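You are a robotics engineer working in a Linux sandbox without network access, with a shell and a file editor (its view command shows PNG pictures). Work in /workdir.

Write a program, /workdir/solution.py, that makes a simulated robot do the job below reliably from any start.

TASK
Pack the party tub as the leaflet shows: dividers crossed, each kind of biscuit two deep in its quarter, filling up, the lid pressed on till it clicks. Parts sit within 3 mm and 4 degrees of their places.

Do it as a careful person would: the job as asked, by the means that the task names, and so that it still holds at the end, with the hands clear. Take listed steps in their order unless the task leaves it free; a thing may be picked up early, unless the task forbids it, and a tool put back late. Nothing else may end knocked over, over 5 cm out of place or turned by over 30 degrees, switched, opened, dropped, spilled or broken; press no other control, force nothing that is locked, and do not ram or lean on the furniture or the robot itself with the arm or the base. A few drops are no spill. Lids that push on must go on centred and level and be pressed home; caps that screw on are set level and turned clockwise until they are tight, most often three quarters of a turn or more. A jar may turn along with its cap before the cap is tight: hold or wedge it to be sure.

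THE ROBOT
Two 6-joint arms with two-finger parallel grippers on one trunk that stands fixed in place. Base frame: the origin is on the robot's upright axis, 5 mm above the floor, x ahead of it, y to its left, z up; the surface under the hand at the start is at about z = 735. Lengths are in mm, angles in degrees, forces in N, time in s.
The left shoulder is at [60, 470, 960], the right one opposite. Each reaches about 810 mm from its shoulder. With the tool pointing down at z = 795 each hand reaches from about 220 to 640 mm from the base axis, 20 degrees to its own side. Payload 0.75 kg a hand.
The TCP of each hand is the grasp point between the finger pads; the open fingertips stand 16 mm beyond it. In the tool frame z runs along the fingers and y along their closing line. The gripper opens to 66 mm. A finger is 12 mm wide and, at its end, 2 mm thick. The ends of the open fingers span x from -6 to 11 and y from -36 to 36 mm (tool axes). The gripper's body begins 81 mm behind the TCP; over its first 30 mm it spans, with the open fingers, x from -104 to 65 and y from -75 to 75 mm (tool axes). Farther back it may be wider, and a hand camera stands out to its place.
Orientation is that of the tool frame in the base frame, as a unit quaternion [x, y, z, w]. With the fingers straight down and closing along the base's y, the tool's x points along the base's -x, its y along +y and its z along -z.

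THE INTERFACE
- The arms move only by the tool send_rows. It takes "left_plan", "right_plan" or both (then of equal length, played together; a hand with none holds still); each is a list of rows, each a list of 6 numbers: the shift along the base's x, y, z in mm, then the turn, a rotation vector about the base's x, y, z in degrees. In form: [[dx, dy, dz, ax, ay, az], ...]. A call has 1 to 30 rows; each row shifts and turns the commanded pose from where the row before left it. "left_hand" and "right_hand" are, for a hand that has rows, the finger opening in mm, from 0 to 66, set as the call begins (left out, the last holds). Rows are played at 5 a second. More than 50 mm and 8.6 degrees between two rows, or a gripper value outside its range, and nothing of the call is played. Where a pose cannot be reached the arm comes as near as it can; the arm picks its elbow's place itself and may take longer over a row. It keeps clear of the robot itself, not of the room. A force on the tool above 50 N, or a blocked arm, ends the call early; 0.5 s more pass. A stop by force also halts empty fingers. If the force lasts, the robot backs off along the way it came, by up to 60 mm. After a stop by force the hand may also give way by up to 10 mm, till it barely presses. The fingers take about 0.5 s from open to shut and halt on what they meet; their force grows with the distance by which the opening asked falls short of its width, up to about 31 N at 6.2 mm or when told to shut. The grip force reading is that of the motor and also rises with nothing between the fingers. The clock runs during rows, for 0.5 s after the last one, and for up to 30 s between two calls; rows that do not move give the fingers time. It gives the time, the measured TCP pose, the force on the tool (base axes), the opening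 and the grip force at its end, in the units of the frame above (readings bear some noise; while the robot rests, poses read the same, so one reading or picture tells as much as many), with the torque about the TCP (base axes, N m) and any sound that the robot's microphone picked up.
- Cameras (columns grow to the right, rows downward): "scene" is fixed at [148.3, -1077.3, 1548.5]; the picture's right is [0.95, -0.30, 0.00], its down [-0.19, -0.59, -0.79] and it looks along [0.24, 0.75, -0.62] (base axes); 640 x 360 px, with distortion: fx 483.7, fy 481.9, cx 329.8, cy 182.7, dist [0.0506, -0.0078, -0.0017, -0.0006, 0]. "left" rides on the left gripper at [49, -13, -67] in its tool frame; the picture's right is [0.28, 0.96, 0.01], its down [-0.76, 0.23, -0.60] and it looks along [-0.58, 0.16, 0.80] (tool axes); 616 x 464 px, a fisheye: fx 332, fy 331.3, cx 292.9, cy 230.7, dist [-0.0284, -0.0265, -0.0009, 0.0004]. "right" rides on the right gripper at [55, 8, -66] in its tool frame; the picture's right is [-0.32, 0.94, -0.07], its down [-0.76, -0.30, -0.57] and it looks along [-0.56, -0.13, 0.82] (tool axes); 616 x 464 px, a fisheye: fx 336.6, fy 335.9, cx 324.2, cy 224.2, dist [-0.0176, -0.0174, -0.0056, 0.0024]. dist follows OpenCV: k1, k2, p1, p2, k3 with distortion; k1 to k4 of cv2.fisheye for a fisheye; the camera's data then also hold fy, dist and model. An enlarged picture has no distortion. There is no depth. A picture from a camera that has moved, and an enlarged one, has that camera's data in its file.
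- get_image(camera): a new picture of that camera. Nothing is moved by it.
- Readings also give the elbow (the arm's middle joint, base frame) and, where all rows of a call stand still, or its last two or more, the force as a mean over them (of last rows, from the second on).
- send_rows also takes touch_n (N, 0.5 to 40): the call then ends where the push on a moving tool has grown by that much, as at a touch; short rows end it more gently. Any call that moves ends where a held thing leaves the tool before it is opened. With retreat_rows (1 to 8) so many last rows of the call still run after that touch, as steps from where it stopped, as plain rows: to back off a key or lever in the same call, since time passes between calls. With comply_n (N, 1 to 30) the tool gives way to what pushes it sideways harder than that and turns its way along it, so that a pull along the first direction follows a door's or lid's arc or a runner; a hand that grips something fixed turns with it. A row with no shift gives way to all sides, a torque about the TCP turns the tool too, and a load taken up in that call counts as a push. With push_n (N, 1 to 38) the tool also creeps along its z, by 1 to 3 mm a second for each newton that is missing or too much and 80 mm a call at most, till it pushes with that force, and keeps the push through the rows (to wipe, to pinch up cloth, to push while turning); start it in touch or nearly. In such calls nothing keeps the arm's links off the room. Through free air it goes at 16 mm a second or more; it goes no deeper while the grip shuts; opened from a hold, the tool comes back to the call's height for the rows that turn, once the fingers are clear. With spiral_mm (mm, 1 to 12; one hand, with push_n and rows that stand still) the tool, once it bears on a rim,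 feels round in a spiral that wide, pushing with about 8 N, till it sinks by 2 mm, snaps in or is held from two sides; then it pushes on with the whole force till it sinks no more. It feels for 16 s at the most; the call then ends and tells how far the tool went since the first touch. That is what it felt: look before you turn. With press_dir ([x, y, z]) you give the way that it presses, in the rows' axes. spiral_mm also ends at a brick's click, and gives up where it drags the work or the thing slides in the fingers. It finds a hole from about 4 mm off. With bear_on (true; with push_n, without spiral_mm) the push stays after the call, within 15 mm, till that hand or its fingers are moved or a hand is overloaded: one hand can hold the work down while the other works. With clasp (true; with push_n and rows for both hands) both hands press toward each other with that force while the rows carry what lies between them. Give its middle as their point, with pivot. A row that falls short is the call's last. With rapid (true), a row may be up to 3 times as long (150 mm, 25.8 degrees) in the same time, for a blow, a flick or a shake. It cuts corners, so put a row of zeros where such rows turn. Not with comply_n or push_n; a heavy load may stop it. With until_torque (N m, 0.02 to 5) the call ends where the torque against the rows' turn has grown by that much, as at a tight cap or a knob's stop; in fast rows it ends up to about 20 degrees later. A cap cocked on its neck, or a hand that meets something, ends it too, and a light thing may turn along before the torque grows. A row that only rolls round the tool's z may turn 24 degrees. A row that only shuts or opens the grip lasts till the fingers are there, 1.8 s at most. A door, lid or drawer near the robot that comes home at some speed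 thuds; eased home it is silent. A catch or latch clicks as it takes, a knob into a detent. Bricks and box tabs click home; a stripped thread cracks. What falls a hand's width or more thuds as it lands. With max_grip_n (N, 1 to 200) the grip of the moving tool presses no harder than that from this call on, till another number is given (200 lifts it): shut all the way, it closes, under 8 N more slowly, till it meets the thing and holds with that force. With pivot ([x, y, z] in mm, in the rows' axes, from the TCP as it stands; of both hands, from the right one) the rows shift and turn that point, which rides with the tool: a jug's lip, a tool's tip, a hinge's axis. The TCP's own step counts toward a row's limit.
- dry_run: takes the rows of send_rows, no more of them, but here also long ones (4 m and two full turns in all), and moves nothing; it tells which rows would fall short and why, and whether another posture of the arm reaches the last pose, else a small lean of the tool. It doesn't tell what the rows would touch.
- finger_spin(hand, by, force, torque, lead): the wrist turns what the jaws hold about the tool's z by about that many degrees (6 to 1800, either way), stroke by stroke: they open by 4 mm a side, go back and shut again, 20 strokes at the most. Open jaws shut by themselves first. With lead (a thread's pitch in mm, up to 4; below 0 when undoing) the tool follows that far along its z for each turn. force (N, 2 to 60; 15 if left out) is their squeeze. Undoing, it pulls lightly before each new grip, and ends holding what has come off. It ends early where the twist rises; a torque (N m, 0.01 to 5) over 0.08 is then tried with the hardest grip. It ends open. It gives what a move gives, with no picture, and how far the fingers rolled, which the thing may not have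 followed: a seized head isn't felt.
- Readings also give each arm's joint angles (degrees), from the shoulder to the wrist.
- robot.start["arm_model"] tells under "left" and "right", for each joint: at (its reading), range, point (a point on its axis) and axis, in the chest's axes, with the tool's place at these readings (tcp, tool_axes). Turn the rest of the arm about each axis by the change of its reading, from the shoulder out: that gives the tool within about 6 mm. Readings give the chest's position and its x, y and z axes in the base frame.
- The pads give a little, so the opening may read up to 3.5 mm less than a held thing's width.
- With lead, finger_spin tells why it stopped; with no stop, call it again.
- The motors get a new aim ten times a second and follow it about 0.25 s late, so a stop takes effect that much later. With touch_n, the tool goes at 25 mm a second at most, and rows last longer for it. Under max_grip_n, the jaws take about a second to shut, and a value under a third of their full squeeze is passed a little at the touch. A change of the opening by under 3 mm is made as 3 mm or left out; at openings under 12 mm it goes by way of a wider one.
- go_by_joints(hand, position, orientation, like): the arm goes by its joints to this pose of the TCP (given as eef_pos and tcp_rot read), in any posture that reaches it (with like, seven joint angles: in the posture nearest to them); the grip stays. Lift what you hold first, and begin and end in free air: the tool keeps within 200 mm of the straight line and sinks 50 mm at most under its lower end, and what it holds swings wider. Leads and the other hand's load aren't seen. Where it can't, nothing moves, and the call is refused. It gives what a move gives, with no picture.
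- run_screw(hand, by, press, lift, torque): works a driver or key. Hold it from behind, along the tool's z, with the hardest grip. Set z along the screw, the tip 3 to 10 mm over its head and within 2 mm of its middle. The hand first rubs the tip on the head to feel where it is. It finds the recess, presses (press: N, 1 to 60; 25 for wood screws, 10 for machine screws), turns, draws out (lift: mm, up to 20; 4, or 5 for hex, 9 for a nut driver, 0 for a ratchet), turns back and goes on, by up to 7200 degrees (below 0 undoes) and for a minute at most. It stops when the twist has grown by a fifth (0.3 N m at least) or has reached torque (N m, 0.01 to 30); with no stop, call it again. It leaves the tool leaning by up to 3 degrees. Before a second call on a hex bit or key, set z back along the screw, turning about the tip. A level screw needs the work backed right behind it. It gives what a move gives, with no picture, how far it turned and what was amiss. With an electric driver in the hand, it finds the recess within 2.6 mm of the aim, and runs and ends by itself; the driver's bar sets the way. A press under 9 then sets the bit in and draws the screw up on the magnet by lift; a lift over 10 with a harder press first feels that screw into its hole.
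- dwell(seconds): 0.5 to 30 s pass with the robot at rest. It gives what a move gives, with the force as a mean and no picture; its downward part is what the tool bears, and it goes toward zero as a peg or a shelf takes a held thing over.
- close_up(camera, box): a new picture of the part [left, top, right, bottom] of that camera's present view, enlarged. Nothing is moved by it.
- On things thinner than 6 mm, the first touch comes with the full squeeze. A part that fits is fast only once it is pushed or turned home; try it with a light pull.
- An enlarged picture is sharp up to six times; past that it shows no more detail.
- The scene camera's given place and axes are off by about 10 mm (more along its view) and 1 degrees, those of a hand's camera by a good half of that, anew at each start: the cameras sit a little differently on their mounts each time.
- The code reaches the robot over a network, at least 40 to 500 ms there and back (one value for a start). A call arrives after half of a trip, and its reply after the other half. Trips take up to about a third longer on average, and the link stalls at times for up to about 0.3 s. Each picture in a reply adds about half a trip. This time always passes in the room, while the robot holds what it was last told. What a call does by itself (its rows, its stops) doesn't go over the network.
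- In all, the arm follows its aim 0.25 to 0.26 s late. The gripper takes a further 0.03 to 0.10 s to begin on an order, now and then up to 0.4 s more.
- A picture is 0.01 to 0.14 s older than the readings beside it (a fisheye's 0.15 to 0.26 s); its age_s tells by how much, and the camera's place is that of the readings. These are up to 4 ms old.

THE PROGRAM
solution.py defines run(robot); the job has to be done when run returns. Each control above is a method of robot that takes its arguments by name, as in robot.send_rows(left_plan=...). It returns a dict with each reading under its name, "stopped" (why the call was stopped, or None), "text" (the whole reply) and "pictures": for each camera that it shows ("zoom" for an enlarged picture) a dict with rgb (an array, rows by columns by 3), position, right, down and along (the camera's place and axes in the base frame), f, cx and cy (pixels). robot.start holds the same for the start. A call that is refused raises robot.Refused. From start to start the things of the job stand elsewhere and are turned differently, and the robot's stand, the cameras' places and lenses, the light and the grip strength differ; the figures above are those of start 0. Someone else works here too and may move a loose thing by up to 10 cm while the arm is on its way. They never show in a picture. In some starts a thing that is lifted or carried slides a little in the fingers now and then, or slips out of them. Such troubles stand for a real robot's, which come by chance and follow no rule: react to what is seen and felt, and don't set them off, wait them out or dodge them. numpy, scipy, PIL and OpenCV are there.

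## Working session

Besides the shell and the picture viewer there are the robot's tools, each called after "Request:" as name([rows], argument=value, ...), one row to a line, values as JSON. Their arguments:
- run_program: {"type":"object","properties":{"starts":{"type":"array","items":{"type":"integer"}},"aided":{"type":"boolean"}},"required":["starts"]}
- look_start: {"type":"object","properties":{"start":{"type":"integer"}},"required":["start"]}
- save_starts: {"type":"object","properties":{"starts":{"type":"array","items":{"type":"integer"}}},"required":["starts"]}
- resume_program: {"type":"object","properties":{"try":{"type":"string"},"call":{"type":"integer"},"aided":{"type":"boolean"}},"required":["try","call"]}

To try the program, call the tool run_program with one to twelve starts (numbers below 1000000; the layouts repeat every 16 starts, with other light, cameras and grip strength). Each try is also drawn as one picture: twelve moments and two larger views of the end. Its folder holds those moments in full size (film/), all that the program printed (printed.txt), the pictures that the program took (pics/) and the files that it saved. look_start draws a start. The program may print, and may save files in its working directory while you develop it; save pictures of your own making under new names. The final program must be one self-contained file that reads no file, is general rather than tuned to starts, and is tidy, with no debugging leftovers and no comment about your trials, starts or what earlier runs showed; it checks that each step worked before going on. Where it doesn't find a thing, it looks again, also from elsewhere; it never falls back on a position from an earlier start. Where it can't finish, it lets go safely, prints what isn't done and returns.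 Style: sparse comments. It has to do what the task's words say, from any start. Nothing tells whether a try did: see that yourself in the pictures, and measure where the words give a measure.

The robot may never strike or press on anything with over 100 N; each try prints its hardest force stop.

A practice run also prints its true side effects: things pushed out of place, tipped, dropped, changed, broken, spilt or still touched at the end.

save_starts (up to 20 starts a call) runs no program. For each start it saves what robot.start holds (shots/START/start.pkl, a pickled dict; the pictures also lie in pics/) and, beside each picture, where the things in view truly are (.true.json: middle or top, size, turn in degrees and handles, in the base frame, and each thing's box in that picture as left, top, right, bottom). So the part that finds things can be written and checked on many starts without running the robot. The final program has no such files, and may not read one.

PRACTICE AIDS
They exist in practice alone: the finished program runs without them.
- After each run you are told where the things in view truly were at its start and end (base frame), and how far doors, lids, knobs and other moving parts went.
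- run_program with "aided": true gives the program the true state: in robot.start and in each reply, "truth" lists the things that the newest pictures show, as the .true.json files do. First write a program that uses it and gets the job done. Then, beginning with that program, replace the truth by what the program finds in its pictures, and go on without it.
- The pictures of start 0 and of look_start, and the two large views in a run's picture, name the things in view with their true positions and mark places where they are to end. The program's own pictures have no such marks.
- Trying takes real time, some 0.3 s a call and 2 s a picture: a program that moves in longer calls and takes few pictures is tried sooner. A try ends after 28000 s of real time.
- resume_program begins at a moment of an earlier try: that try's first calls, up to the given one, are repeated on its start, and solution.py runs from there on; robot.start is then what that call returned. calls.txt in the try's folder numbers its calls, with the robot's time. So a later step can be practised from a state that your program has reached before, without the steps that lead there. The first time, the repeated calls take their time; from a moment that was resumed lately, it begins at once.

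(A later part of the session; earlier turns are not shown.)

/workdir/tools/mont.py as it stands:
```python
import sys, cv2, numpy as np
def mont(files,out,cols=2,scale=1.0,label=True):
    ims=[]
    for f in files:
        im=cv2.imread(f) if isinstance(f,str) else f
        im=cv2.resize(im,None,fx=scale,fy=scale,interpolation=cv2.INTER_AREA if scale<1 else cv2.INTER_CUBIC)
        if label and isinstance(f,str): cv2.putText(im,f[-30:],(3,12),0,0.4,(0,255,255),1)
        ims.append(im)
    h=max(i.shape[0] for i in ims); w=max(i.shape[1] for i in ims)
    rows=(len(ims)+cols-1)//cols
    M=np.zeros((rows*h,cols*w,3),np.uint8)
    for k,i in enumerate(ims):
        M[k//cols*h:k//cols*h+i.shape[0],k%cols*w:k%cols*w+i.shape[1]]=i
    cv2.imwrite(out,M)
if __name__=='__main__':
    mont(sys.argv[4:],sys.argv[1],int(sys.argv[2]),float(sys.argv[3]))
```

```bash
cd /workdir && cat src/d_world.py src/e_search.py src/f_arm.py
```

```text
# ---------------------------------------------------------------- kinematics

SHOULDERS = {"left": np.array([60.0, 470.0, 960.0]), "right": np.array([60.0, -470.0, 960.0])}
JOINT_SIGNS = {"left": np.array([-1, 1, 1, -1, 1, -1]), "right": np.ones(6)}
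UPPER_ARM, FOREARM, HAND = np.array([59.55, 0.0, 300.0]), 300.0, 199.8


def forward(side, q):
    R = rot_z(q[0]) @ rot_y(q[1])
    p = SHOULDERS[side] + R @ UPPER_ARM
    R = R @ rot_y(q[2])
    p = p + R[:, 2] * FOREARM
    R = R @ rot_z(q[3]) @ rot_y(q[4]) @ rot_z(q[5])
    return frame(R, p + R[:, 2] * HAND)


def wrist_of(side, T):
    return T[:3, 3] - HAND * T[:3, 2] - SHOULDERS[side]


def backward(side, T):
    """Joint angles, elbow up, for a tool pose."""
    wrist, upper = wrist_of(side, T), norm(UPPER_ARM)
    crank = np.arctan2(UPPER_ARM[0], UPPER_ARM[2])
    bend = np.arccos(np.clip((wrist @ wrist - upper ** 2 - FOREARM ** 2) / (2 * upper * FOREARM), -1, 1))
    lean = np.arctan2(norm(wrist[:2]), wrist[2]) - np.arctan2(FOREARM * np.sin(bend), upper + FOREARM * np.cos(bend))
    arm = np.degrees([np.arctan2(wrist[1], wrist[0]), lean - crank, bend + crank])
    M = (rot_z(arm[0]) @ rot_y(arm[1] + arm[2])).T @ T[:3, :3]
    hand = [np.arctan2(M[1, 2], M[0, 2]), np.arccos(np.clip(M[2, 2], -1, 1)), np.arctan2(M[2, 1], -M[2, 0])]
    return np.r_[arm, np.degrees(hand)]


def read_joints(reply, side):
    """The joint readings, refined by the finer reading of the tool's pose."""
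    q = np.delete(np.array(reply[side + "_joint angles"], float), 2) * JOINT_SIGNS[side]
    pose = forward(side, q)
    read = frame(Rotation.from_quat(reply[side + "_tcp_rot"]).as_matrix(), reply[side + "_eef_pos"])
    weight = np.repeat([0.5, 0.85], 3)
    jacobian = np.array([difference(forward(side, q + 0.01 * e), pose) * weight / 0.01 for e in np.eye(6)])
    return q + np.linalg.solve(jacobian @ jacobian.T + np.eye(6), jacobian @ (difference(read, pose) * weight))


# ---------------------------------------------------------------- where things are

def spread(across, up, tilt, turn):
    return np.array([across, across, up, tilt, tilt, turn], float)


ARM_WANDER = spread(1.1, 1.0, 0.3, 0.2)


class World:
    """A Kalman filter over the errors of the arms and cameras, the parts' scale and the things' poses."""

    def __init__(self, start):
        self.mean, self.cov, self.slots, self.links = np.zeros(0), np.zeros((0, 0)), {}, {}
        self.joints = {side: read_joints(start, side) for side in SHOULDERS}
        self.declare("scale", [0.05])
        self.link("table", None, frame(p=(0, 0, 738)), spread(0, 10, 0.1, 0))
        self.link("scene camera", None, given_pose(start["pictures"]["scene"]), spread(12, 12, 1, 1))
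        for side in SHOULDERS:
            self.declare(side + " joints", [1.2, 1.5, 1.5, 2.5, 2.5, 2.5, 4, 4, 4])
            self.declare(side, ARM_WANDER)
            mount = inverse(forward(side, self.joints[side])) @ given_pose(start["pictures"][side])
            self.link(side + " camera", side, mount, spread(6, 6, 0.45, 0.45))

    def __getitem__(self, name):
        return self.mean[self.slots[name]]

    def declare(self, name, deviations):
        """Starts a block of the state afresh, at zero."""
        if name not in self.slots:
            self.slots[name] = np.arange(len(deviations)) + len(self.mean)
            self.mean = np.pad(self.mean, (0, len(deviations)))
            self.cov = np.pad(self.cov, (0, len(deviations)))
        self.fade(name, 0.0, deviations)

    def fade(self, name, keep, deviations):
        slot = self.slots[name]
        self.mean[slot] *= keep
        self.cov[slot] *= keep
        self.cov[:, slot] *= keep
        self.cov[slot, slot] += np.square(deviations)

    def link(self, name, parent, anchor, deviations):
        self.links[name] = parent, anchor
        self.declare(name, deviations)

    def moved(self, side, joints):
        keep = np.exp(-norm(joints - self.joints[side]) / 60)
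        self.fade(side, keep, ARM_WANDER * np.sqrt(1 - keep ** 2))
        self.joints[side] = joints

    @property
    def scale(self):
        return 1 + self["scale"][0]

    def pose(self, name, seen_from=None):
        if seen_from is not None:
            return inverse(self.pose(seen_from)) @ self.pose(name)
        if name is None:
            return np.eye(4)
        if name in SHOULDERS:
            error = self[name + " joints"]
            return nudged(shifted(forward(name, self.joints[name] + error[:6]), error[6:]), self[name])
        parent, anchor = self.links[name]
        return self.pose(parent) @ nudged(anchor, self[name])

    def joints_for(self, side, T):
        """The readings at which the tool truly has this pose."""
        error = self[side + " joints"]
        return backward(side, shifted(nudged(T, -self[side]), -error[6:])) - error[:6]

    def chain(self, name):
        if name in SHOULDERS:
            return [name, name + " joints"]
        return [] if name is None else [name] + self.chain(self.links[name][0])

    def expect(self, name, seen_from):
        """A relative pose, shrunk to the shapes' size, and its derivative by the state."""
        def relative():
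            T = self.pose(name, seen_from)
            return T if name in SHOULDERS else frame(T[:3, :3], T[:3, 3] / self.scale)

        pose, jacobian = relative(), np.zeros((6, len(self.mean)))
        for block in {"scale"} | (set(self.chain(name)) ^ set(self.chain(seen_from))):
            for i in self.slots[block]:
                self.mean[i] += 1e-4
                jacobian[:, i] = difference(relative(), pose) / 1e-4
                self.mean[i] -= 1e-4
        return pose, jacobian

    def doubt(self, name, seen_from):
        """Standard deviations of a relative pose."""
        _, jacobian = self.expect(name, seen_from)
        return np.sqrt(np.diag(jacobian @ self.cov @ jacobian.T))

    def fit(self, view, name, shape, start=None, reach=None):
        expected, jacobian = self.expect(name, view.camera)
        cov = jacobian @ self.cov @ jacobian.T + np.diag(np.square(spread(0.1, 0.1, 0.03, 0.03)))
        if reach is None:
            reach = np.clip(2.5 * np.sqrt(cov[0, 0] + cov[1, 1]), 2.0, 12.0)
        return Fit(view, shape, expected if start is None else start, expected, cov, reach)

    def accept(self, view, name, fit):
        expected, jacobian = self.expect(name, view.camera)
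        cross = self.cov @ jacobian.T
        gain = cross @ np.linalg.inv(np.eye(6) + fit.information @ jacobian @ cross)
        self.mean -= gain @ (fit.information @ difference(expected, fit.pose) + fit.pull)
        self.cov -= gain @ fit.information @ cross.T
        self.cov = (self.cov + self.cov.T) / 2
# ---------------------------------------------------------------- searching a picture

TABLE_AREA = np.array([[100.0, -920.0], [800.0, 540.0]])


def around(points, turns):
    return np.concatenate([np.asarray(points, float) @ rot_z(360 * i / turns).T for i in range(turns)])


class Pattern:
    """Probes of three points each: one on the thing, where the channel is high, and two beside it."""

    def __init__(self, channel, probes, step, yaws, scales=(1.0,)):
        self.channel, self.probes, self.step, self.yaws, self.scales = channel, probes, step, yaws, scales

    def search(self, view, camera, base, scale, centre, radius, count):
        """The best upright poses at height base near the centre, as (score, pose)."""
        low = np.maximum(centre[:2] - radius, TABLE_AREA[0])
        size = np.ceil((np.minimum(centre[:2] + radius, TABLE_AREA[1]) - low) / self.step).astype(int)
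        if size.min() < 1:
            return []
        rim = int(1.1 * scale * norm(self.probes[..., :2]).max() / self.step) + 2
        ground = low + (np.moveaxis(np.indices(size + 2 * rim), 0, -1) - rim) * self.step
        image = np.where(view.cover(self.channel) > 0, np.nan, cv2.blur(view.channels[self.channel], (3, 3)))
        levels = {}
        for z in np.unique(self.probes[..., 2]):
            points = np.dstack([ground, np.full(ground.shape[:2], base + z * scale)])
            levels[z] = sample(image, view.project(apply(inverse(camera), points)))
        # one of the two points beside a clear wall may be seen through it
        beside = np.minimum if self.channel == "tint" else np.maximum
        best, best_yaw = np.zeros(size, np.float32), np.zeros(size)
        for yaw, gain in itertools.product(self.yaws, self.scales):
            cells = np.round(self.probes @ rot_z(yaw).T * scale * gain / self.step).astype(int) + rim
            score = np.zeros(size, np.float32)
            for probe, cell in zip(self.probes, cells):
                on, one, other = (levels[z][i:i + size[0], j:j + size[1]] for z, (i, j, _) in zip(probe[:, 2], cell))
                vote = np.clip(on - beside(one, other), -0.3, 0.5)
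                score += cv2.patchNaNs(vote, 0)
            score *= 2 / len(self.probes)
            best_yaw[score > best] = yaw
            best = np.maximum(best, score)
        smooth = cv2.GaussianBlur(best, (0, 0), 0.8)
        found = []
        while len(found) < count and smooth.max() > 0.1:
            i, j = np.unravel_index(smooth.argmax(), smooth.shape)
            found.append((best[i, j], frame(rot_z(best_yaw[i, j]), [*(low + self.step * np.array([i, j])), base])))
            cv2.circle(smooth, (int(j), int(i)), int(20 / self.step), 0, -1)
        return found


TUB_PATTERN = Pattern("tint", around([[[73, y, 23], [89, y, 47], [84, y, 0]] for y in np.linspace(-60, 60, 9)], 4),
                      3.0, range(0, 90, 5), (0.94, 1.0, 1.06))
LID_PATTERN = Pattern("red", around([[[75, y, 10], [90, y, 10], [60, y, 10]] for y in np.linspace(-55, 55, 6)], 4),
                      3.0, range(0, 90, 5), (0.94, 1.0, 1.06))
DIVIDER_PATTERN = Pattern("pale", around([[[x, 0, 17], [x, 14, 17], [x, -14, 17]] for x in np.linspace(6, 70, 9)], 2),
                          1.5, range(0, 180, 3))
BISCUIT_PATTERN = Pattern("colour", around([[[r, 0, 8], [28, 0, 5], [28, 0, 5]] for r in (12, 17)], 12), 2.0, [0])


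KINDS = ("pandan", "butter", "chocolate", "strawberry")
HUE_LIMITS = (-140, -88, -51, -11, 45)
# front left, front right, back right, back left: in the tub, and as drawn on the leaflet
QUARTERS = 39.4 * np.array([[-1, 1], [-1, -1], [1, -1], [1, 1]])
DRAWN_ANGLES = np.radians([198, 295, 20, 112])


def hue_of(rgb):
    red, blue = np.log(rgb[..., 0] / rgb[..., 1]), np.log(rgb[..., 2] / rgb[..., 1])
    return np.degrees(np.arctan2(blue, red)), np.hypot(red, blue)


def visible(view, image, T, points):
    """Values of an image at points of a frame given in the camera's; NaN where they are covered."""
    pixels = view.project(apply(T, points))
    values = sample(image, pixels)
    values[~(sample(view.hidden, pixels) < 0.5)] = np.nan
    return values


def biscuit_kind(view, T):
    """The kind of the biscuit at this pose, if it has the colour of one and a filling on top."""
    colours = []
    for points in (ring(15, 11, 24), ring(5, 9, 12)):
        values = visible(view, view.rgb, T, points)
        if np.isnan(values).mean() > 0.6:
            return None
        colours.append(np.nanmedian(values, 0))
    body, filling = colours
    hue, strength = hue_of(body)
    index = np.searchsorted(HUE_LIMITS, hue) - 1
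    if strength < 0.2 or not 0 <= index < 4:
        return None
    redder = np.log(filling[0] / filling[1] * body[1] / body[0])
    return KINDS[index] if redder * (1 if index < 2 else -1) > 0.13 else None


def slot_scores(view, T):
    """For a divider known only by its long edges: {slot: (score, shift of its middle along it)}."""
    along = np.arange(-140, 140.1, 0.5)
    face = np.copysign(1.5, inverse(T)[1, 3])

    def profile(channel, y, z):
        points = np.c_[along, np.full(len(along), y), np.full(len(along), z)]
        values = ndimage.convolve1d(visible(view, view.channels[channel], T, points), np.ones(3) / 3)
        return lambda shift: np.roll(values, -int(round(2 * shift)))

    def vote(values, most):
        return np.clip(np.nan_to_num(values) / most, 0, 1)

    def gap(channel, y, z, most):
        at = profile(channel, y, z)
        return vote(np.minimum(at(-5), at(5)) - at(0), most)

    top = profile("light", 0, DIVIDER_HEIGHT)
    ends = sum(vote(top(s * (DIVIDER_HALF - 3)) - top(s * (DIVIDER_HALF + 3)), 0.3) for s in (-1, 1))
    slots = {1: gap("pale", -face / 2, DIVIDER_HEIGHT, 0.4) + gap("light", 0, DIVIDER_HEIGHT, 0.4),
             -1: gap("pale", face, 3, 0.4) + gap("pale", face, 9, 0.4)}
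    scores = {slot: ndimage.gaussian_filter1d(ends / 2 + slots[slot] - slots[-slot] / 2, 2) * (abs(along) < 55)
              for slot in slots}
    return {slot: (score.max(), along[score.argmax()]) for slot, score in scores.items()}


def drawn_order(sheet):
    """Finds four different biscuits drawn round a point of a flattened leaflet: score, kinds, (row, column)."""
    hue, strength = hue_of(sheet)
    paper = ndimage.uniform_filter(ndimage.maximum_filter(sheet.min(2), 31), 31)
    bright = sheet.max(2) > 0.55 * paper
    marks = {"pandan": (-140 < hue) & (hue < -88) & (strength > 0.2),
             "butter": (-88 < hue) & (hue < -42) & (strength > 0.28) & bright,
             "chocolate": (-70 < hue) & (hue < -5) & (strength > 0.12) & (strength < 0.9) & ~bright,
             "strawberry": (-15 < hue) & (hue < 45) & (strength > 0.18) & (strength < 0.75) & bright}
    marks = {kind: ndimage.maximum_filter(ndimage.gaussian_filter(mark.astype(float), 6), 5)
             for kind, mark in marks.items()}
    results = []
    for radius in (19, 23, 28):
        shifts = np.round(radius * np.c_[-np.sin(DRAWN_ANGLES), np.cos(DRAWN_ANGLES)]).astype(int)
        at = [{kind: np.roll(mark, -shift, (0, 1)) for kind, mark in marks.items()} for shift in shifts]
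        for order in itertools.permutations(KINDS):
            score = np.min([place[kind] for place, kind in zip(at, order)], 0)
            results.append((score.max(), order, np.unravel_index(score.argmax(), score.shape)))
    return max(results)
# ---------------------------------------------------------------- moving an arm

REACH = 584.0
TREMOR = np.array([0.08, 0.12, 0.16, 0.16, 0.15, 0.16])
COMPLIANCE = np.array([0, 0.011, 0.0073, 0, 0, 0])
FINGERTIP = np.array([3.4, 0.0, 16.0])


def pointing(heading, pitch=0.0):
    """The tool pointing down with its camera looking along the heading, the fingers pitched that way."""
    return rot_z(heading) @ rot_y(-pitch) @ np.diag([-1.0, 1.0, -1.0])


def tips_at(R, point):
    return frame(R, point - R @ FINGERTIP)


class Arm:
    """Friction makes each joint trail its command by some slack, so the command leads by as much."""

    def __init__(self, robot, world, side):
        self.robot, self.world, self.side = robot, world, side
        self.reply = robot.start
        self.sounds = []
        self.held = None
        self.command = self.joints - self.sag(self.joints)
        self.friction = np.array([0.13, 1.22, 0.37, 0.12, 0.25, 0.16])
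        # for each joint, the covariance of its command and its friction
        self.cov = np.array([np.diag([0.1, (0.2 * f) ** 2]) for f in self.friction])

    @property
    def joints(self):
        return self.world.joints[self.side]

    @property
    def pose(self):
        return self.world.pose(self.side)

    @property
    def tips(self):
        return apply(self.pose, FINGERTIP)

    @property
    def opening(self):
        return self.reply[self.side + "_opening"]

    def bearing(self, point):
        x, y = (point - SHOULDERS[self.side])[:2]
        return np.degrees(np.arctan2(y, x))

    def reaches(self, T):
        q = self.world.joints_for(self.side, T)
        wrist = wrist_of(self.side, forward(self.side, q))
        return (130 < norm(wrist[:2]) and norm(wrist) < REACH
                and abs(q[3]) < 70 and 6 < q[4] < 120 and abs(q[5]) < 165)

    def load(self, q):
        return norm(wrist_of(self.side, forward(self.side, q))[:2]) / 500

    def slack(self, q):
        return self.friction * [1, 0.3 + 0.7 * self.load(q), 1, 1, 1, 1]

    def sag(self, q):
        return np.array([0, 1.42 * self.load(q), max(1.1 * np.sin(np.radians(q[1] + q[2])) - 0.58, 0), 0, 0, 0])

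    def send(self, rows, opening=None, **options):
        options[self.side + "_plan"] = np.round(rows, 4).tolist()
        if opening is not None:
            options[self.side + "_hand"] = float(np.clip(opening, 0, 66))
        self.reply = self.robot.send_rows(**options)
        if self.reply.get("heard"):
            self.sounds.append(str(self.reply["heard"]))
        for side in SHOULDERS:
            self.world.moved(side, read_joints(self.reply, side))
        return self.reply

    def follow(self, path, **options):
        """Plays joint waypoints. Returns why the move was stopped, if it was."""
        q, run, commands = self.joints, np.zeros(6), [self.command]
        for target in path:
            step = target - q
            step *= (step * run > 0) | (abs(step) > 0.6 * TREMOR)
            run = np.where(run * step < 0, step, run + step)
            q = q + step
            commands.append(target - self.sag(target) + np.sign(run) * self.slack(target))
        rows = []
        for a, b in zip(commands, commands[1:]):
            row = difference(forward(self.side, b), forward(self.side, a))
            parts = int(max(norm(row[:3]) / 48, norm(row[3:]) / 8.3)) + 1
            rows += [row / parts] * parts
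        rows += [np.zeros(6)] * 2
        for i in range(0, len(rows), 30):
            if self.send(rows[i:i + 30], **options)["stopped"]:
                self.forget_command()
                return self.reply["stopped"]
        self.cov[:, 0, 0] += TREMOR ** 2 * (0.06 + norm(commands[-1] - self.command) / 100)
        self.command = commands[-1]
        self.learn(np.sign(run) * ((run + self.joints - q) * np.sign(run) > TREMOR))
        return None

    def learn(self, dragged):
        slack = self.slack(self.joints)
        lead = self.command - self.joints + self.sag(self.joints)
        for j in range(6):
            way = dragged[j] or np.sign(lead[j]) * (abs(lead[j]) > slack[j])
            if way:
                effect = np.array([-1.0, way * slack[j] / self.friction[j]])
                gain = self.cov[j] @ effect / (effect @ self.cov[j] @ effect + TREMOR[j] ** 2)
                change = gain * (lead[j] - way * slack[j])
                self.command[j] += change[0]
                self.friction[j] = max(self.friction[j] + change[1], 0.02)
                self.cov[j] -= np.outer(gain, effect @ self.cov[j])

    def forget_command(self):
        self.command = self.joints - self.sag(self.joints)
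        self.cov[:, 0, 0] = 4.0

    def glide(self, *poses, step=30.0, **options):
        """Moves along straight lines through these poses."""
        path = [self.joints]
        for T in poses:
            start, goal = path[-1], self.world.joints_for(self.side, T)
            A, B = forward(self.side, start), forward(self.side, goal)
            turn = max(norm(difference(B, A)[3:]), abs(goal[5] - start[5]) / 1.5)
            count = int(max(norm(B[:3, 3] - A[:3, 3]) / step, turn / 7.5)) + 1
            for t in np.arange(1, count + 1) / count:
                q = backward(self.side, frame(unit(((1 - t) * A + t * B)[:3, :3].T).T, ((1 - t) * A + t * B)[:3, 3]))
                path.append(np.r_[q[:5], (1 - t) * start[5] + t * goal[5]])
        return self.follow(path[1:], **options)

    def miss(self, T, lever=40.0, upright=0.5):
        """How far the tool is from a pose, in mm, counting turns at the end of a lever."""
        error = difference(T, self.pose)
        return norm(np.r_[error[:2], upright * error[2], lever * np.radians(error[3:])])

    def go(self, *poses, within=None, lever=40.0, upright=0.5, **options):
        """Glides through the poses and, if asked, corrects until it is near enough to the last one."""
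        stopped = self.glide(*poses, **options)
        for _ in range(5):
            if stopped or within is None or self.miss(poses[-1], lever, upright) < within:
                break
            stopped = self.glide(poses[-1])
        if stopped:
            raise Failed(f"the {self.side} arm was stopped: {stopped}")

    def grip(self, opening, force=None):
        options = {} if force is None else {"max_grip_n": force}
        self.send(np.zeros((4, 6)), opening, **options)
        return self.opening

    def press(self, force):
        """Bears straight down from where the tool is, loading only the joints that carry the force."""
        q = self.joints
        drop = np.array([forward(self.side, q)[2, 3] - forward(self.side, q + 0.01 * e)[2, 3] for e in np.eye(6)])
        strain = force * drop / 0.01 * COMPLIANCE
        goal = q - self.sag(q) + strain + np.clip(strain, 0, self.slack(q)) * [0, 1, 0, 0, 0, 0]
        row = difference(forward(self.side, goal), forward(self.side, self.command))
        self.command = goal
        if self.send([row / 6] * 6 + [np.zeros(6)] * 4)["stopped"]:
            self.forget_command()
```

```bash
cd /workdir && cat src/g_eyes.py dev/trace.py dev/lib.py tools/views.py
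```

```text
# ---------------------------------------------------------------- finding and following things

class Thing:
    def __init__(self, shape, pattern, level, symmetry, radius, height):
        self.shape, self.pattern, self.level, self.symmetry = shape, pattern, level, symmetry
        self.bounds = np.r_[ring(radius, 0, 16), ring(radius, height, 16)]


TUB = Thing(tub_shape, TUB_PATTERN, 0.0, 90, 105, TUB_HEIGHT)
LID = Thing(lid_shape, LID_PATTERN, BOARD_TOP, 90, 105, LID_RIM)
BISCUIT = Thing(biscuit_shape, BISCUIT_PATTERN, TRAY_FLOOR, 1, 50, BISCUIT_HEIGHT)
SLOTS = {"lower divider": 1, "upper divider": -1}


def divider(slot, channel):
    return Thing(lambda eye: divider_shape(eye, slot, channel), DIVIDER_PATTERN, BOARD_TOP, 180, 90, DIVIDER_HEIGHT)


class Eyes:
    """Takes pictures and feeds what they show to the filter."""

    def __init__(self, robot, world, arms):
        self.robot, self.world, self.arms = robot, world, arms
        self.things = {}
        self.loose = {}
        self.serial = itertools.count(1)
        self.lenses = {camera: View(picture, camera) for camera, picture in robot.start["pictures"].items()}

    def calibrate(self, side, view):
        """Finds where a hand's camera truly sits from the outline of the fingers."""
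        def shape(eye):
            return finger_shape(eye, self.arms[side].opening)

        T = self.world.pose(side, view.camera)
        pieces = apply(T, shape(inverse(T)[:3, 3])[0][1])
        inward = 3 * edge_normals(view.project(pieces))
        shifts = np.array(list(itertools.product(range(-20, 21), range(-20, 21), range(-21, 22, 3))), float)
        pixels = view.project(pieces[:, 0] + shifts[:, None])
        light = np.minimum(view.channels["light"], 1.2)
        score = np.nansum(sample(light, pixels - inward) - sample(light, pixels + inward), 1)
        fit = self.world.fit(view, side, shape, shifted(T, shifts[score.argmax()]), 2.5)
        if fit.share > 0.7:
            self.world.accept(view, side, fit)
        return fit.share > 0.7

    def take(self, camera, points=None):
        """A new picture, enlarged round these points of the base frame where that helps."""
        lens, picture = self.lenses[camera], None
        if points is not None:
            pixels = lens.project(apply(inverse(self.world.pose(lens.camera)), points))
            low, high = np.clip(pixels.min(0), 0, lens.size), np.clip(pixels.max(0), 0, lens.size)
            if 20 < (high - low).min() and (high - low).max() < 430:
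                box = [int(v) for v in np.r_[low, high]]
                picture = self.robot.close_up(camera=camera, box=box)["pictures"]["zoom"]
        if picture is None:
            picture = self.robot.get_image(camera=camera)["pictures"][camera]
        return View(picture, camera)

    def look(self, camera, *names):
        """A picture of the named things, or the whole view, with the robot masked."""
        points = [apply(self.world.pose(name), self.things[name].bounds * self.world.scale) for name in names]
        return self.mask(self.take(camera, np.concatenate(points) if points else None))

    def mask(self, view):
        for side, arm in self.arms.items():
            T = self.world.pose(side, view.camera)
            for finger in (-1, 1):
                taper = np.concatenate([finger_corners(arm.opening, finger, length) for length in (15, 30, 45, 60)])
                knuckle = [[x, finger * (arm.opening / 2 + y), z]
                           for half, inner, outer, z in ((16, 4, 18, -22), (20, 4, 32, -29), (24, 6, 34, -44))
                           for x in (-half, half) for y in (inner, outer)]
                for part in (apply(T, taper), apply(T, knuckle)):
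                    if part[:, 2].min() > 5:
                        view.hide(part)
        black = ((view.channels["light"] < 0.5) & (view.channels["colour"] < 0.45)).astype(np.float32)
        view.hidden += cv2.dilate(cv2.erode(black, np.ones((7, 7), np.uint8)), np.ones((11, 11), np.uint8))
        return view

    def candidates(self, view, thing, centre, radius, count):
        world = self.world
        base = world.pose("table")[2, 3] + thing.level * world.scale
        return thing.pattern.search(view, world.pose(view.camera), base, world.scale, centre, radius, count)

    def stand(self, name, thing, T):
        """Enters a thing as standing upright at about this place."""
        local = inverse(self.world.pose("table")) @ T
        anchor = frame(rot_z(yaw_of(local)), [*local[:2, 3], thing.level * self.world.scale])
        self.things[name] = thing
        self.world.link(name, "table", anchor, spread(25, 0.1, 0.1, 10) if thing is TUB else spread(25, 0.5, 0.4, 10))

    def placed(self, view, fit):
        """The pose of a fit in the base frame."""
        return self.world.pose(view.camera) @ frame(fit.pose[:3, :3], fit.pose[:3, 3] * self.world.scale)

    def trial(self, view, thing, T, reach=7.0):
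        """Fits a thing near this pose without any change to what is known."""
        self.stand("trial", thing, T)
        return self.world.fit(view, "trial", thing.shape, reach=reach)

    def adopt(self, view, name, thing, T, share=0.6, count=22, reach=7.0):
        """Enters a thing afresh if the picture shows it near this pose."""
        fit = self.trial(view, thing, T, reach)
        good = fit.share >= share and fit.count >= count and fit.surprise < 5
        if good:
            self.stand(name, thing, T)
            self.world.accept(view, name, fit)
        return good

    def track(self, view, name, share=0.6, count=16, start=None):
        """Refines a thing that is about where it is thought to be."""
        reach = None
        if start is not None:
            start, reach = inverse(self.world.pose(view.camera)) @ start, 6.0
            start[:3, 3] /= self.world.scale
        fit = self.world.fit(view, name, self.things[name].shape, start, reach)
        good = fit.share >= share and fit.count >= count and fit.surprise < 5
        if good:
            self.world.accept(view, name, fit)
        return good

    def find(self, view, name):
        """Tracks the tub or the lid, and searches round its place if it is not there."""
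        if self.track(view, name, share=0.68):
            return True
        thing, last = self.things[name], self.world.pose(name)
        for _, T in self.candidates(view, thing, last[:3, 3], 130, 3):
            T = frame(rot_z(yaw_of(last) + wrap(yaw_of(T) - yaw_of(last), thing.symmetry)), T[:3, 3])
            if self.track(view, name, 0.65, 22, T) or self.adopt(view, name, thing, T, 0.7, 30):
                return True
        return False

    def in_tub(self, point, margin=0.0):
        return ("tub" in self.things
                and abs(apply(inverse(self.world.pose("tub")), point)[:2]).max() < TUB_HALF * self.world.scale + margin)

    def notice_biscuits(self, view):
        """Brings the list of biscuits outside the tub up to date. Returns those that the picture shows."""
        camera, seen = self.world.pose(view.camera), []
        for score, T in self.candidates(view, BISCUIT, camera[:3, 3], 420, 24):
            if score < 0.6 or self.in_tub(T[:3, 3]):
                continue
            fit = self.trial(view, BISCUIT, T)
            kind, T = biscuit_kind(view, fit.pose), frame(p=self.placed(view, fit)[:3, 3])
            if kind is None or fit.share < 0.7 or fit.count < 24:
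                continue
            distances = {name: norm(self.world.pose(name)[:2, 3] - T[:2, 3])
                         for name in self.loose if self.loose[name] == kind}
            name = min(distances, key=distances.get, default=None)
            if name is None or distances[name] > 36:
                name = f"{kind} biscuit {next(self.serial)}"
            if name not in seen and (name in self.loose and self.track(view, name, start=T)
                                     or self.adopt(view, name, BISCUIT, T)):
                self.loose[name] = kind
                seen.append(name)
        for name in set(self.loose) - set(seen):
            colour = visible(view, view.channels["colour"], self.world.pose(name, view.camera), ring(14, 8, 12))
            if (colour < 0.3).mean() > 0.9:
                del self.loose[name]
        return seen

    def divider_lines(self, view, centre, radius):
        """Poses of up to two upright dividers on the board, unsure along their length."""
        lines = []
        for score, T in self.candidates(view, divider(0, "pale"), centre, radius, 14):
            if score > 0.55 and all(abs(apply(inverse(other), T[:3, 3])[1]) > 14 for other in lines):
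                lines.append(T)
        return lines[:2]

    def identify_dividers(self, view, centre, wanted):
        """Tells the dividers apart by their slots and enters the wanted ones. Returns those entered."""
        options = []
        for index, T in enumerate(self.divider_lines(view, centre, 110)):
            fit = self.trial(view, divider(0, "pale"), T, 5.0)
            if fit.share > 0.45:
                for slot, (score, shift) in slot_scores(view, fit.pose).items():
                    middle = self.placed(view, fit) @ frame(p=(shift * self.world.scale, 0, 0))
                    options.append((score, index, slot, middle))
        found = {}
        for score, index, slot, T in sorted(options, key=lambda option: -option[0]):
            name = next((name for name in wanted if SLOTS[name] == slot and name not in found), None)
            if (score > 1.2 and name and index not in found.values()
                    and self.adopt(view, name, divider(slot, "pale"), T, 0.5, 18, 2.5)):
                found[name] = index
        return list(found)

    def clutter(self, view, points):
        """How much edge or colour the picture shows at points of the base frame, from 0 to 1; NaN if unseen."""
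        light = np.log(view.channels["light"])
        edges = cv2.morphologyEx(cv2.blur(light, (3, 3)), cv2.MORPH_GRADIENT, np.ones((3, 3), np.uint8))
        image = np.clip(np.maximum(edges / 0.2 - 0.25, view.channels["colour"] / 0.3 - 1), 0, 1)
        return visible(view, image, inverse(self.world.pose(view.camera)), points)

    def read_leaflet(self, side):
        """The kinds in the order of the quarters, if this camera sees them drawn behind the tub."""
        tub = self.world.pose("tub")
        camera = inverse(self.world.pose(side + " camera"))
        up, across = np.mgrid[420:30:-1, 450:-450:-1]
        plane = apply(tub, np.dstack([300 + 0.57 * up, across, 0.82 * up]))

        def read(view, points):
            return drawn_order(np.nan_to_num(visible(view, view.rgb, camera, points), nan=0.5))

        score, _, (row, column) = read(self.look(side), plane)
        if score < 0.04:
            return None
        panel = plane[max(row - 55, 0):row + 55, max(column - 55, 0):column + 55]
        score, order, _ = read(self.take(side, panel[::10, ::10].reshape(-1, 3)), panel)
        return order if score > 0.15 else None

# ======== development tracing (never part of the final file)
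import pickle, os, time, traceback
np.set_printoptions(precision=1, suppress=True, linewidth=200, floatmode='fixed')
LOG=[]; TXT=open('trace.txt','w'); CALLS=[0]; TRUTH={}
def say(*a): print(f'[{CALLS[0]}]',*a,file=TXT,flush=True)
class Spy:
    def __init__(s,r):
        s._r=r; s.start=r.start; s.Refused=r.Refused; LOG.append(('start',{},r.start)); TRUTH['now']=TRUTH['start']=r.start.get('truth')
    def __getattr__(s,n):
        def f(**k):
            r=getattr(s._r,n)(**k); CALLS[0]+=1
            q=dict(r)
            if q.get('pictures'): q['pictures']={c:{a:(cv2.imencode('.png',b)[1] if a=='rgb' else b) for a,b in p.items()} for c,p in r['pictures'].items()}
            LOG.append((n,k,q))
            if r.get('truth'): TRUTH['now']=r['truth']
            if r.get('stopped'): say('STOPPED',r['stopped'])
            for a in r:
                if 'sound' in a or 'hear' in a: say('SOUND',a,r[a])
            return r
        return f
VIEWS=[]
_v0=View.__init__
def _v(s,p,c):
    _v0(s,p,c); s.call=CALLS[0]; s.im=np.ascontiguousarray(np.clip(s.rgb[...,::-1]*200,0,255).astype(np.uint8)); VIEWS.append((s.call,c,s.im)); cv2.putText(s.im,f'{s.call}',(5,s.im.shape[0]-8),0,.8,(0,255,255),2)
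View.__init__=_v
def _dots(im,uv,col,r=1):
    for u in np.reshape(uv,(-1,2)):
        if abs(u).max()<3000: cv2.circle(im,tuple(int(round(a*8)) for a in u),int(r*8),col,-1,cv2.LINE_AA,3)
_f0=World.fit
def _f(s,view,name,shape,start=None,reach=None):
    f=_f0(s,view,name,shape,start,reach)
    say(f'   fit {view.camera[:5]} {name} n{f.count}/{f.seen.sum()} share {f.share:.2f} surprise {f.surprise:.1f}')
    if name!='trial': uv=view.project(apply(f.pose,f.points)); _dots(view.im,uv[f.seen],(0,0,255)); _dots(view.im,uv[f.matched],(255,0,255))
    return f
World.fit=_f
_a0=World.accept
def _a(s,view,name,f):
    h=view.camera.split()[0]; h=h if h in SHOULDERS else 'right'
    b=s.pose(name,h); _a0(s,view,name,f); uv=view.project(apply(f.pose,f.points)); _dots(view.im,uv[f.seen],(0,0,255)); _dots(view.im,uv[f.matched],(0,255,0))
    say(f'      accept {name}: change in {h} frame',difference(s.pose(name,h),b),f'k {s.scale:.3f}')
World.accept=_a
_g0=Arm.go
def _g(s,*p,**k):
    n=CALLS[0]; _g0(s,*p,**k)
    if k.get('within'): say(f'   go {s.side} calls {CALLS[0]-n} err',difference(s.pose,p[-1]),'F',s.reply.get(s.side+'_mean force'))
Arm.go=_g
_p0=Arm.grip
def _p(s,*a,**k):
    o=_p0(s,*a,**k); say('   grip',a,k,'->',o,s.reply[s.side+'_grip_force']); return o
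Arm.grip=_p
def _wrap(cls,n,show=False):
    f=getattr(cls,n)
    def g(s,*a,**k):
        if not show: say('==',n,*[getattr(x,'side',x) for x in a if isinstance(x,(str,int,Arm))])
        r=f(s,*a,**k)
        if show: say('  ',n,'->',r)
        return r
    setattr(cls,n,g)
for _n in dir(Job):
    if _n.split('_')[0] in('survey','read','locate','find','take','fit','pass','pack','set','press','recover','hover','pick','check','nudge','draw','turn','stand','inspect'): _wrap(Job,_n)
for _n in('read_leaflet','identify_dividers','notice_biscuits'): _wrap(Eyes,_n,True)
def _wf(n):
    f=globals()[n]
    def g(*a,**k):
        r=f(*a,**k); say('  ',n,'->',str(r).replace('np.float64','').replace('np.int64','').replace('np.float32','')); return r
    globals()[n]=g
_wf('slot_scores'); _wf('drawn_order')
_print=print
def print(*a,**k):
    if 'file' not in k: say('!!',*a); a=(f'[{CALLS[0]}]',)+a
    _print(*a,**k)
_run=run
def run(robot):
    try: _run(Spy(robot))
    except Exception: traceback.print_exc(); say(traceback.format_exc())
    pickle.dump(LOG,open('log.pkl','wb'))
    pickle.dump([(n,c,cv2.imencode('.jpg',im,[1,92])[1]) for n,c,im in VIEWS],open('views.pkl','wb'))
import sys,os,glob,json,pickle
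sys.path.insert(0,'/workdir/tools'); sys.path.insert(0,'/workdir/dev')
from mont import mont
for _f in sorted(glob.glob('/workdir/src/*.py')): exec(compile(open(_f).read(),_f,'exec'))
np.set_printoptions(precision=2,suppress=True,linewidth=200,floatmode='fixed',sign=' ')
def picfiles(run): return sorted(glob.glob(f'{run}/pics/*.png'),key=lambda f:(int(f.split('/')[-1].split('_')[0]),f))
def loadf(f): p=json.load(open(f[:-3]+'json')); p['rgb']=cv2.imread(f)[...,::-1]; return p
def load(run,n): return loadf(picfiles(run)[3+n])
def pics(run):
    L=[e for e in pickle.load(open(run+'/log.pkl','rb')) if e[0]=='pic']
    return [dict(i=i,cam=e[2],tag=e[3],r=e[5]) for i,e in enumerate(L)]
RUNS=sorted(glob.glob('/workdir/runs/009_*'))
def show(v): return np.ascontiguousarray(np.clip(v.rgb[...,::-1]*200,0,255).astype(np.uint8))
def dots(im,uv,col,r=1):
    for u in np.reshape(uv,(-1,2)):
        if abs(u).max()<3000: cv2.circle(im,tuple(int(round(a*8)) for a in u),int(r*8),col,-1,cv2.LINE_AA,3)
    return im
def drawfit(im,v,f):
    uv=v.project(apply(f.pose,f.points)); dots(im,uv[f.matched],(0,255,0)); dots(im,uv[f.seen&~f.matched],(0,0,255)); dots(im,uv[~f.seen],(255,0,0)); return im
def logpic(L,n,cam=None):
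    P=L[n][2]['pictures']; p=dict(P[cam] if cam else list(P.values())[0])
    if p['rgb'].ndim<3: p['rgb']=cv2.imdecode(p['rgb'],1)
    return p
def getlog(run): return pickle.load(open(f'/workdir/runs/{run}/log.pkl','rb'))
# views.py run cols scale calls...   (no calls: list)
import sys,pickle,cv2; sys.path.insert(0,'/workdir/tools')
from mont import mont
V=pickle.load(open(f'/workdir/runs/{sys.argv[1]}/views.pkl','rb'))
if len(sys.argv)<3: print(' '.join(f'{n}{c[0]}' for n,c,_ in V))
else: mont([cv2.imdecode(b,1) for a in sys.argv[4:] for n,c,b in V if n==int(a)],'/workdir/view/a.png',int(sys.argv[2]),float(sys.argv[3]))
```

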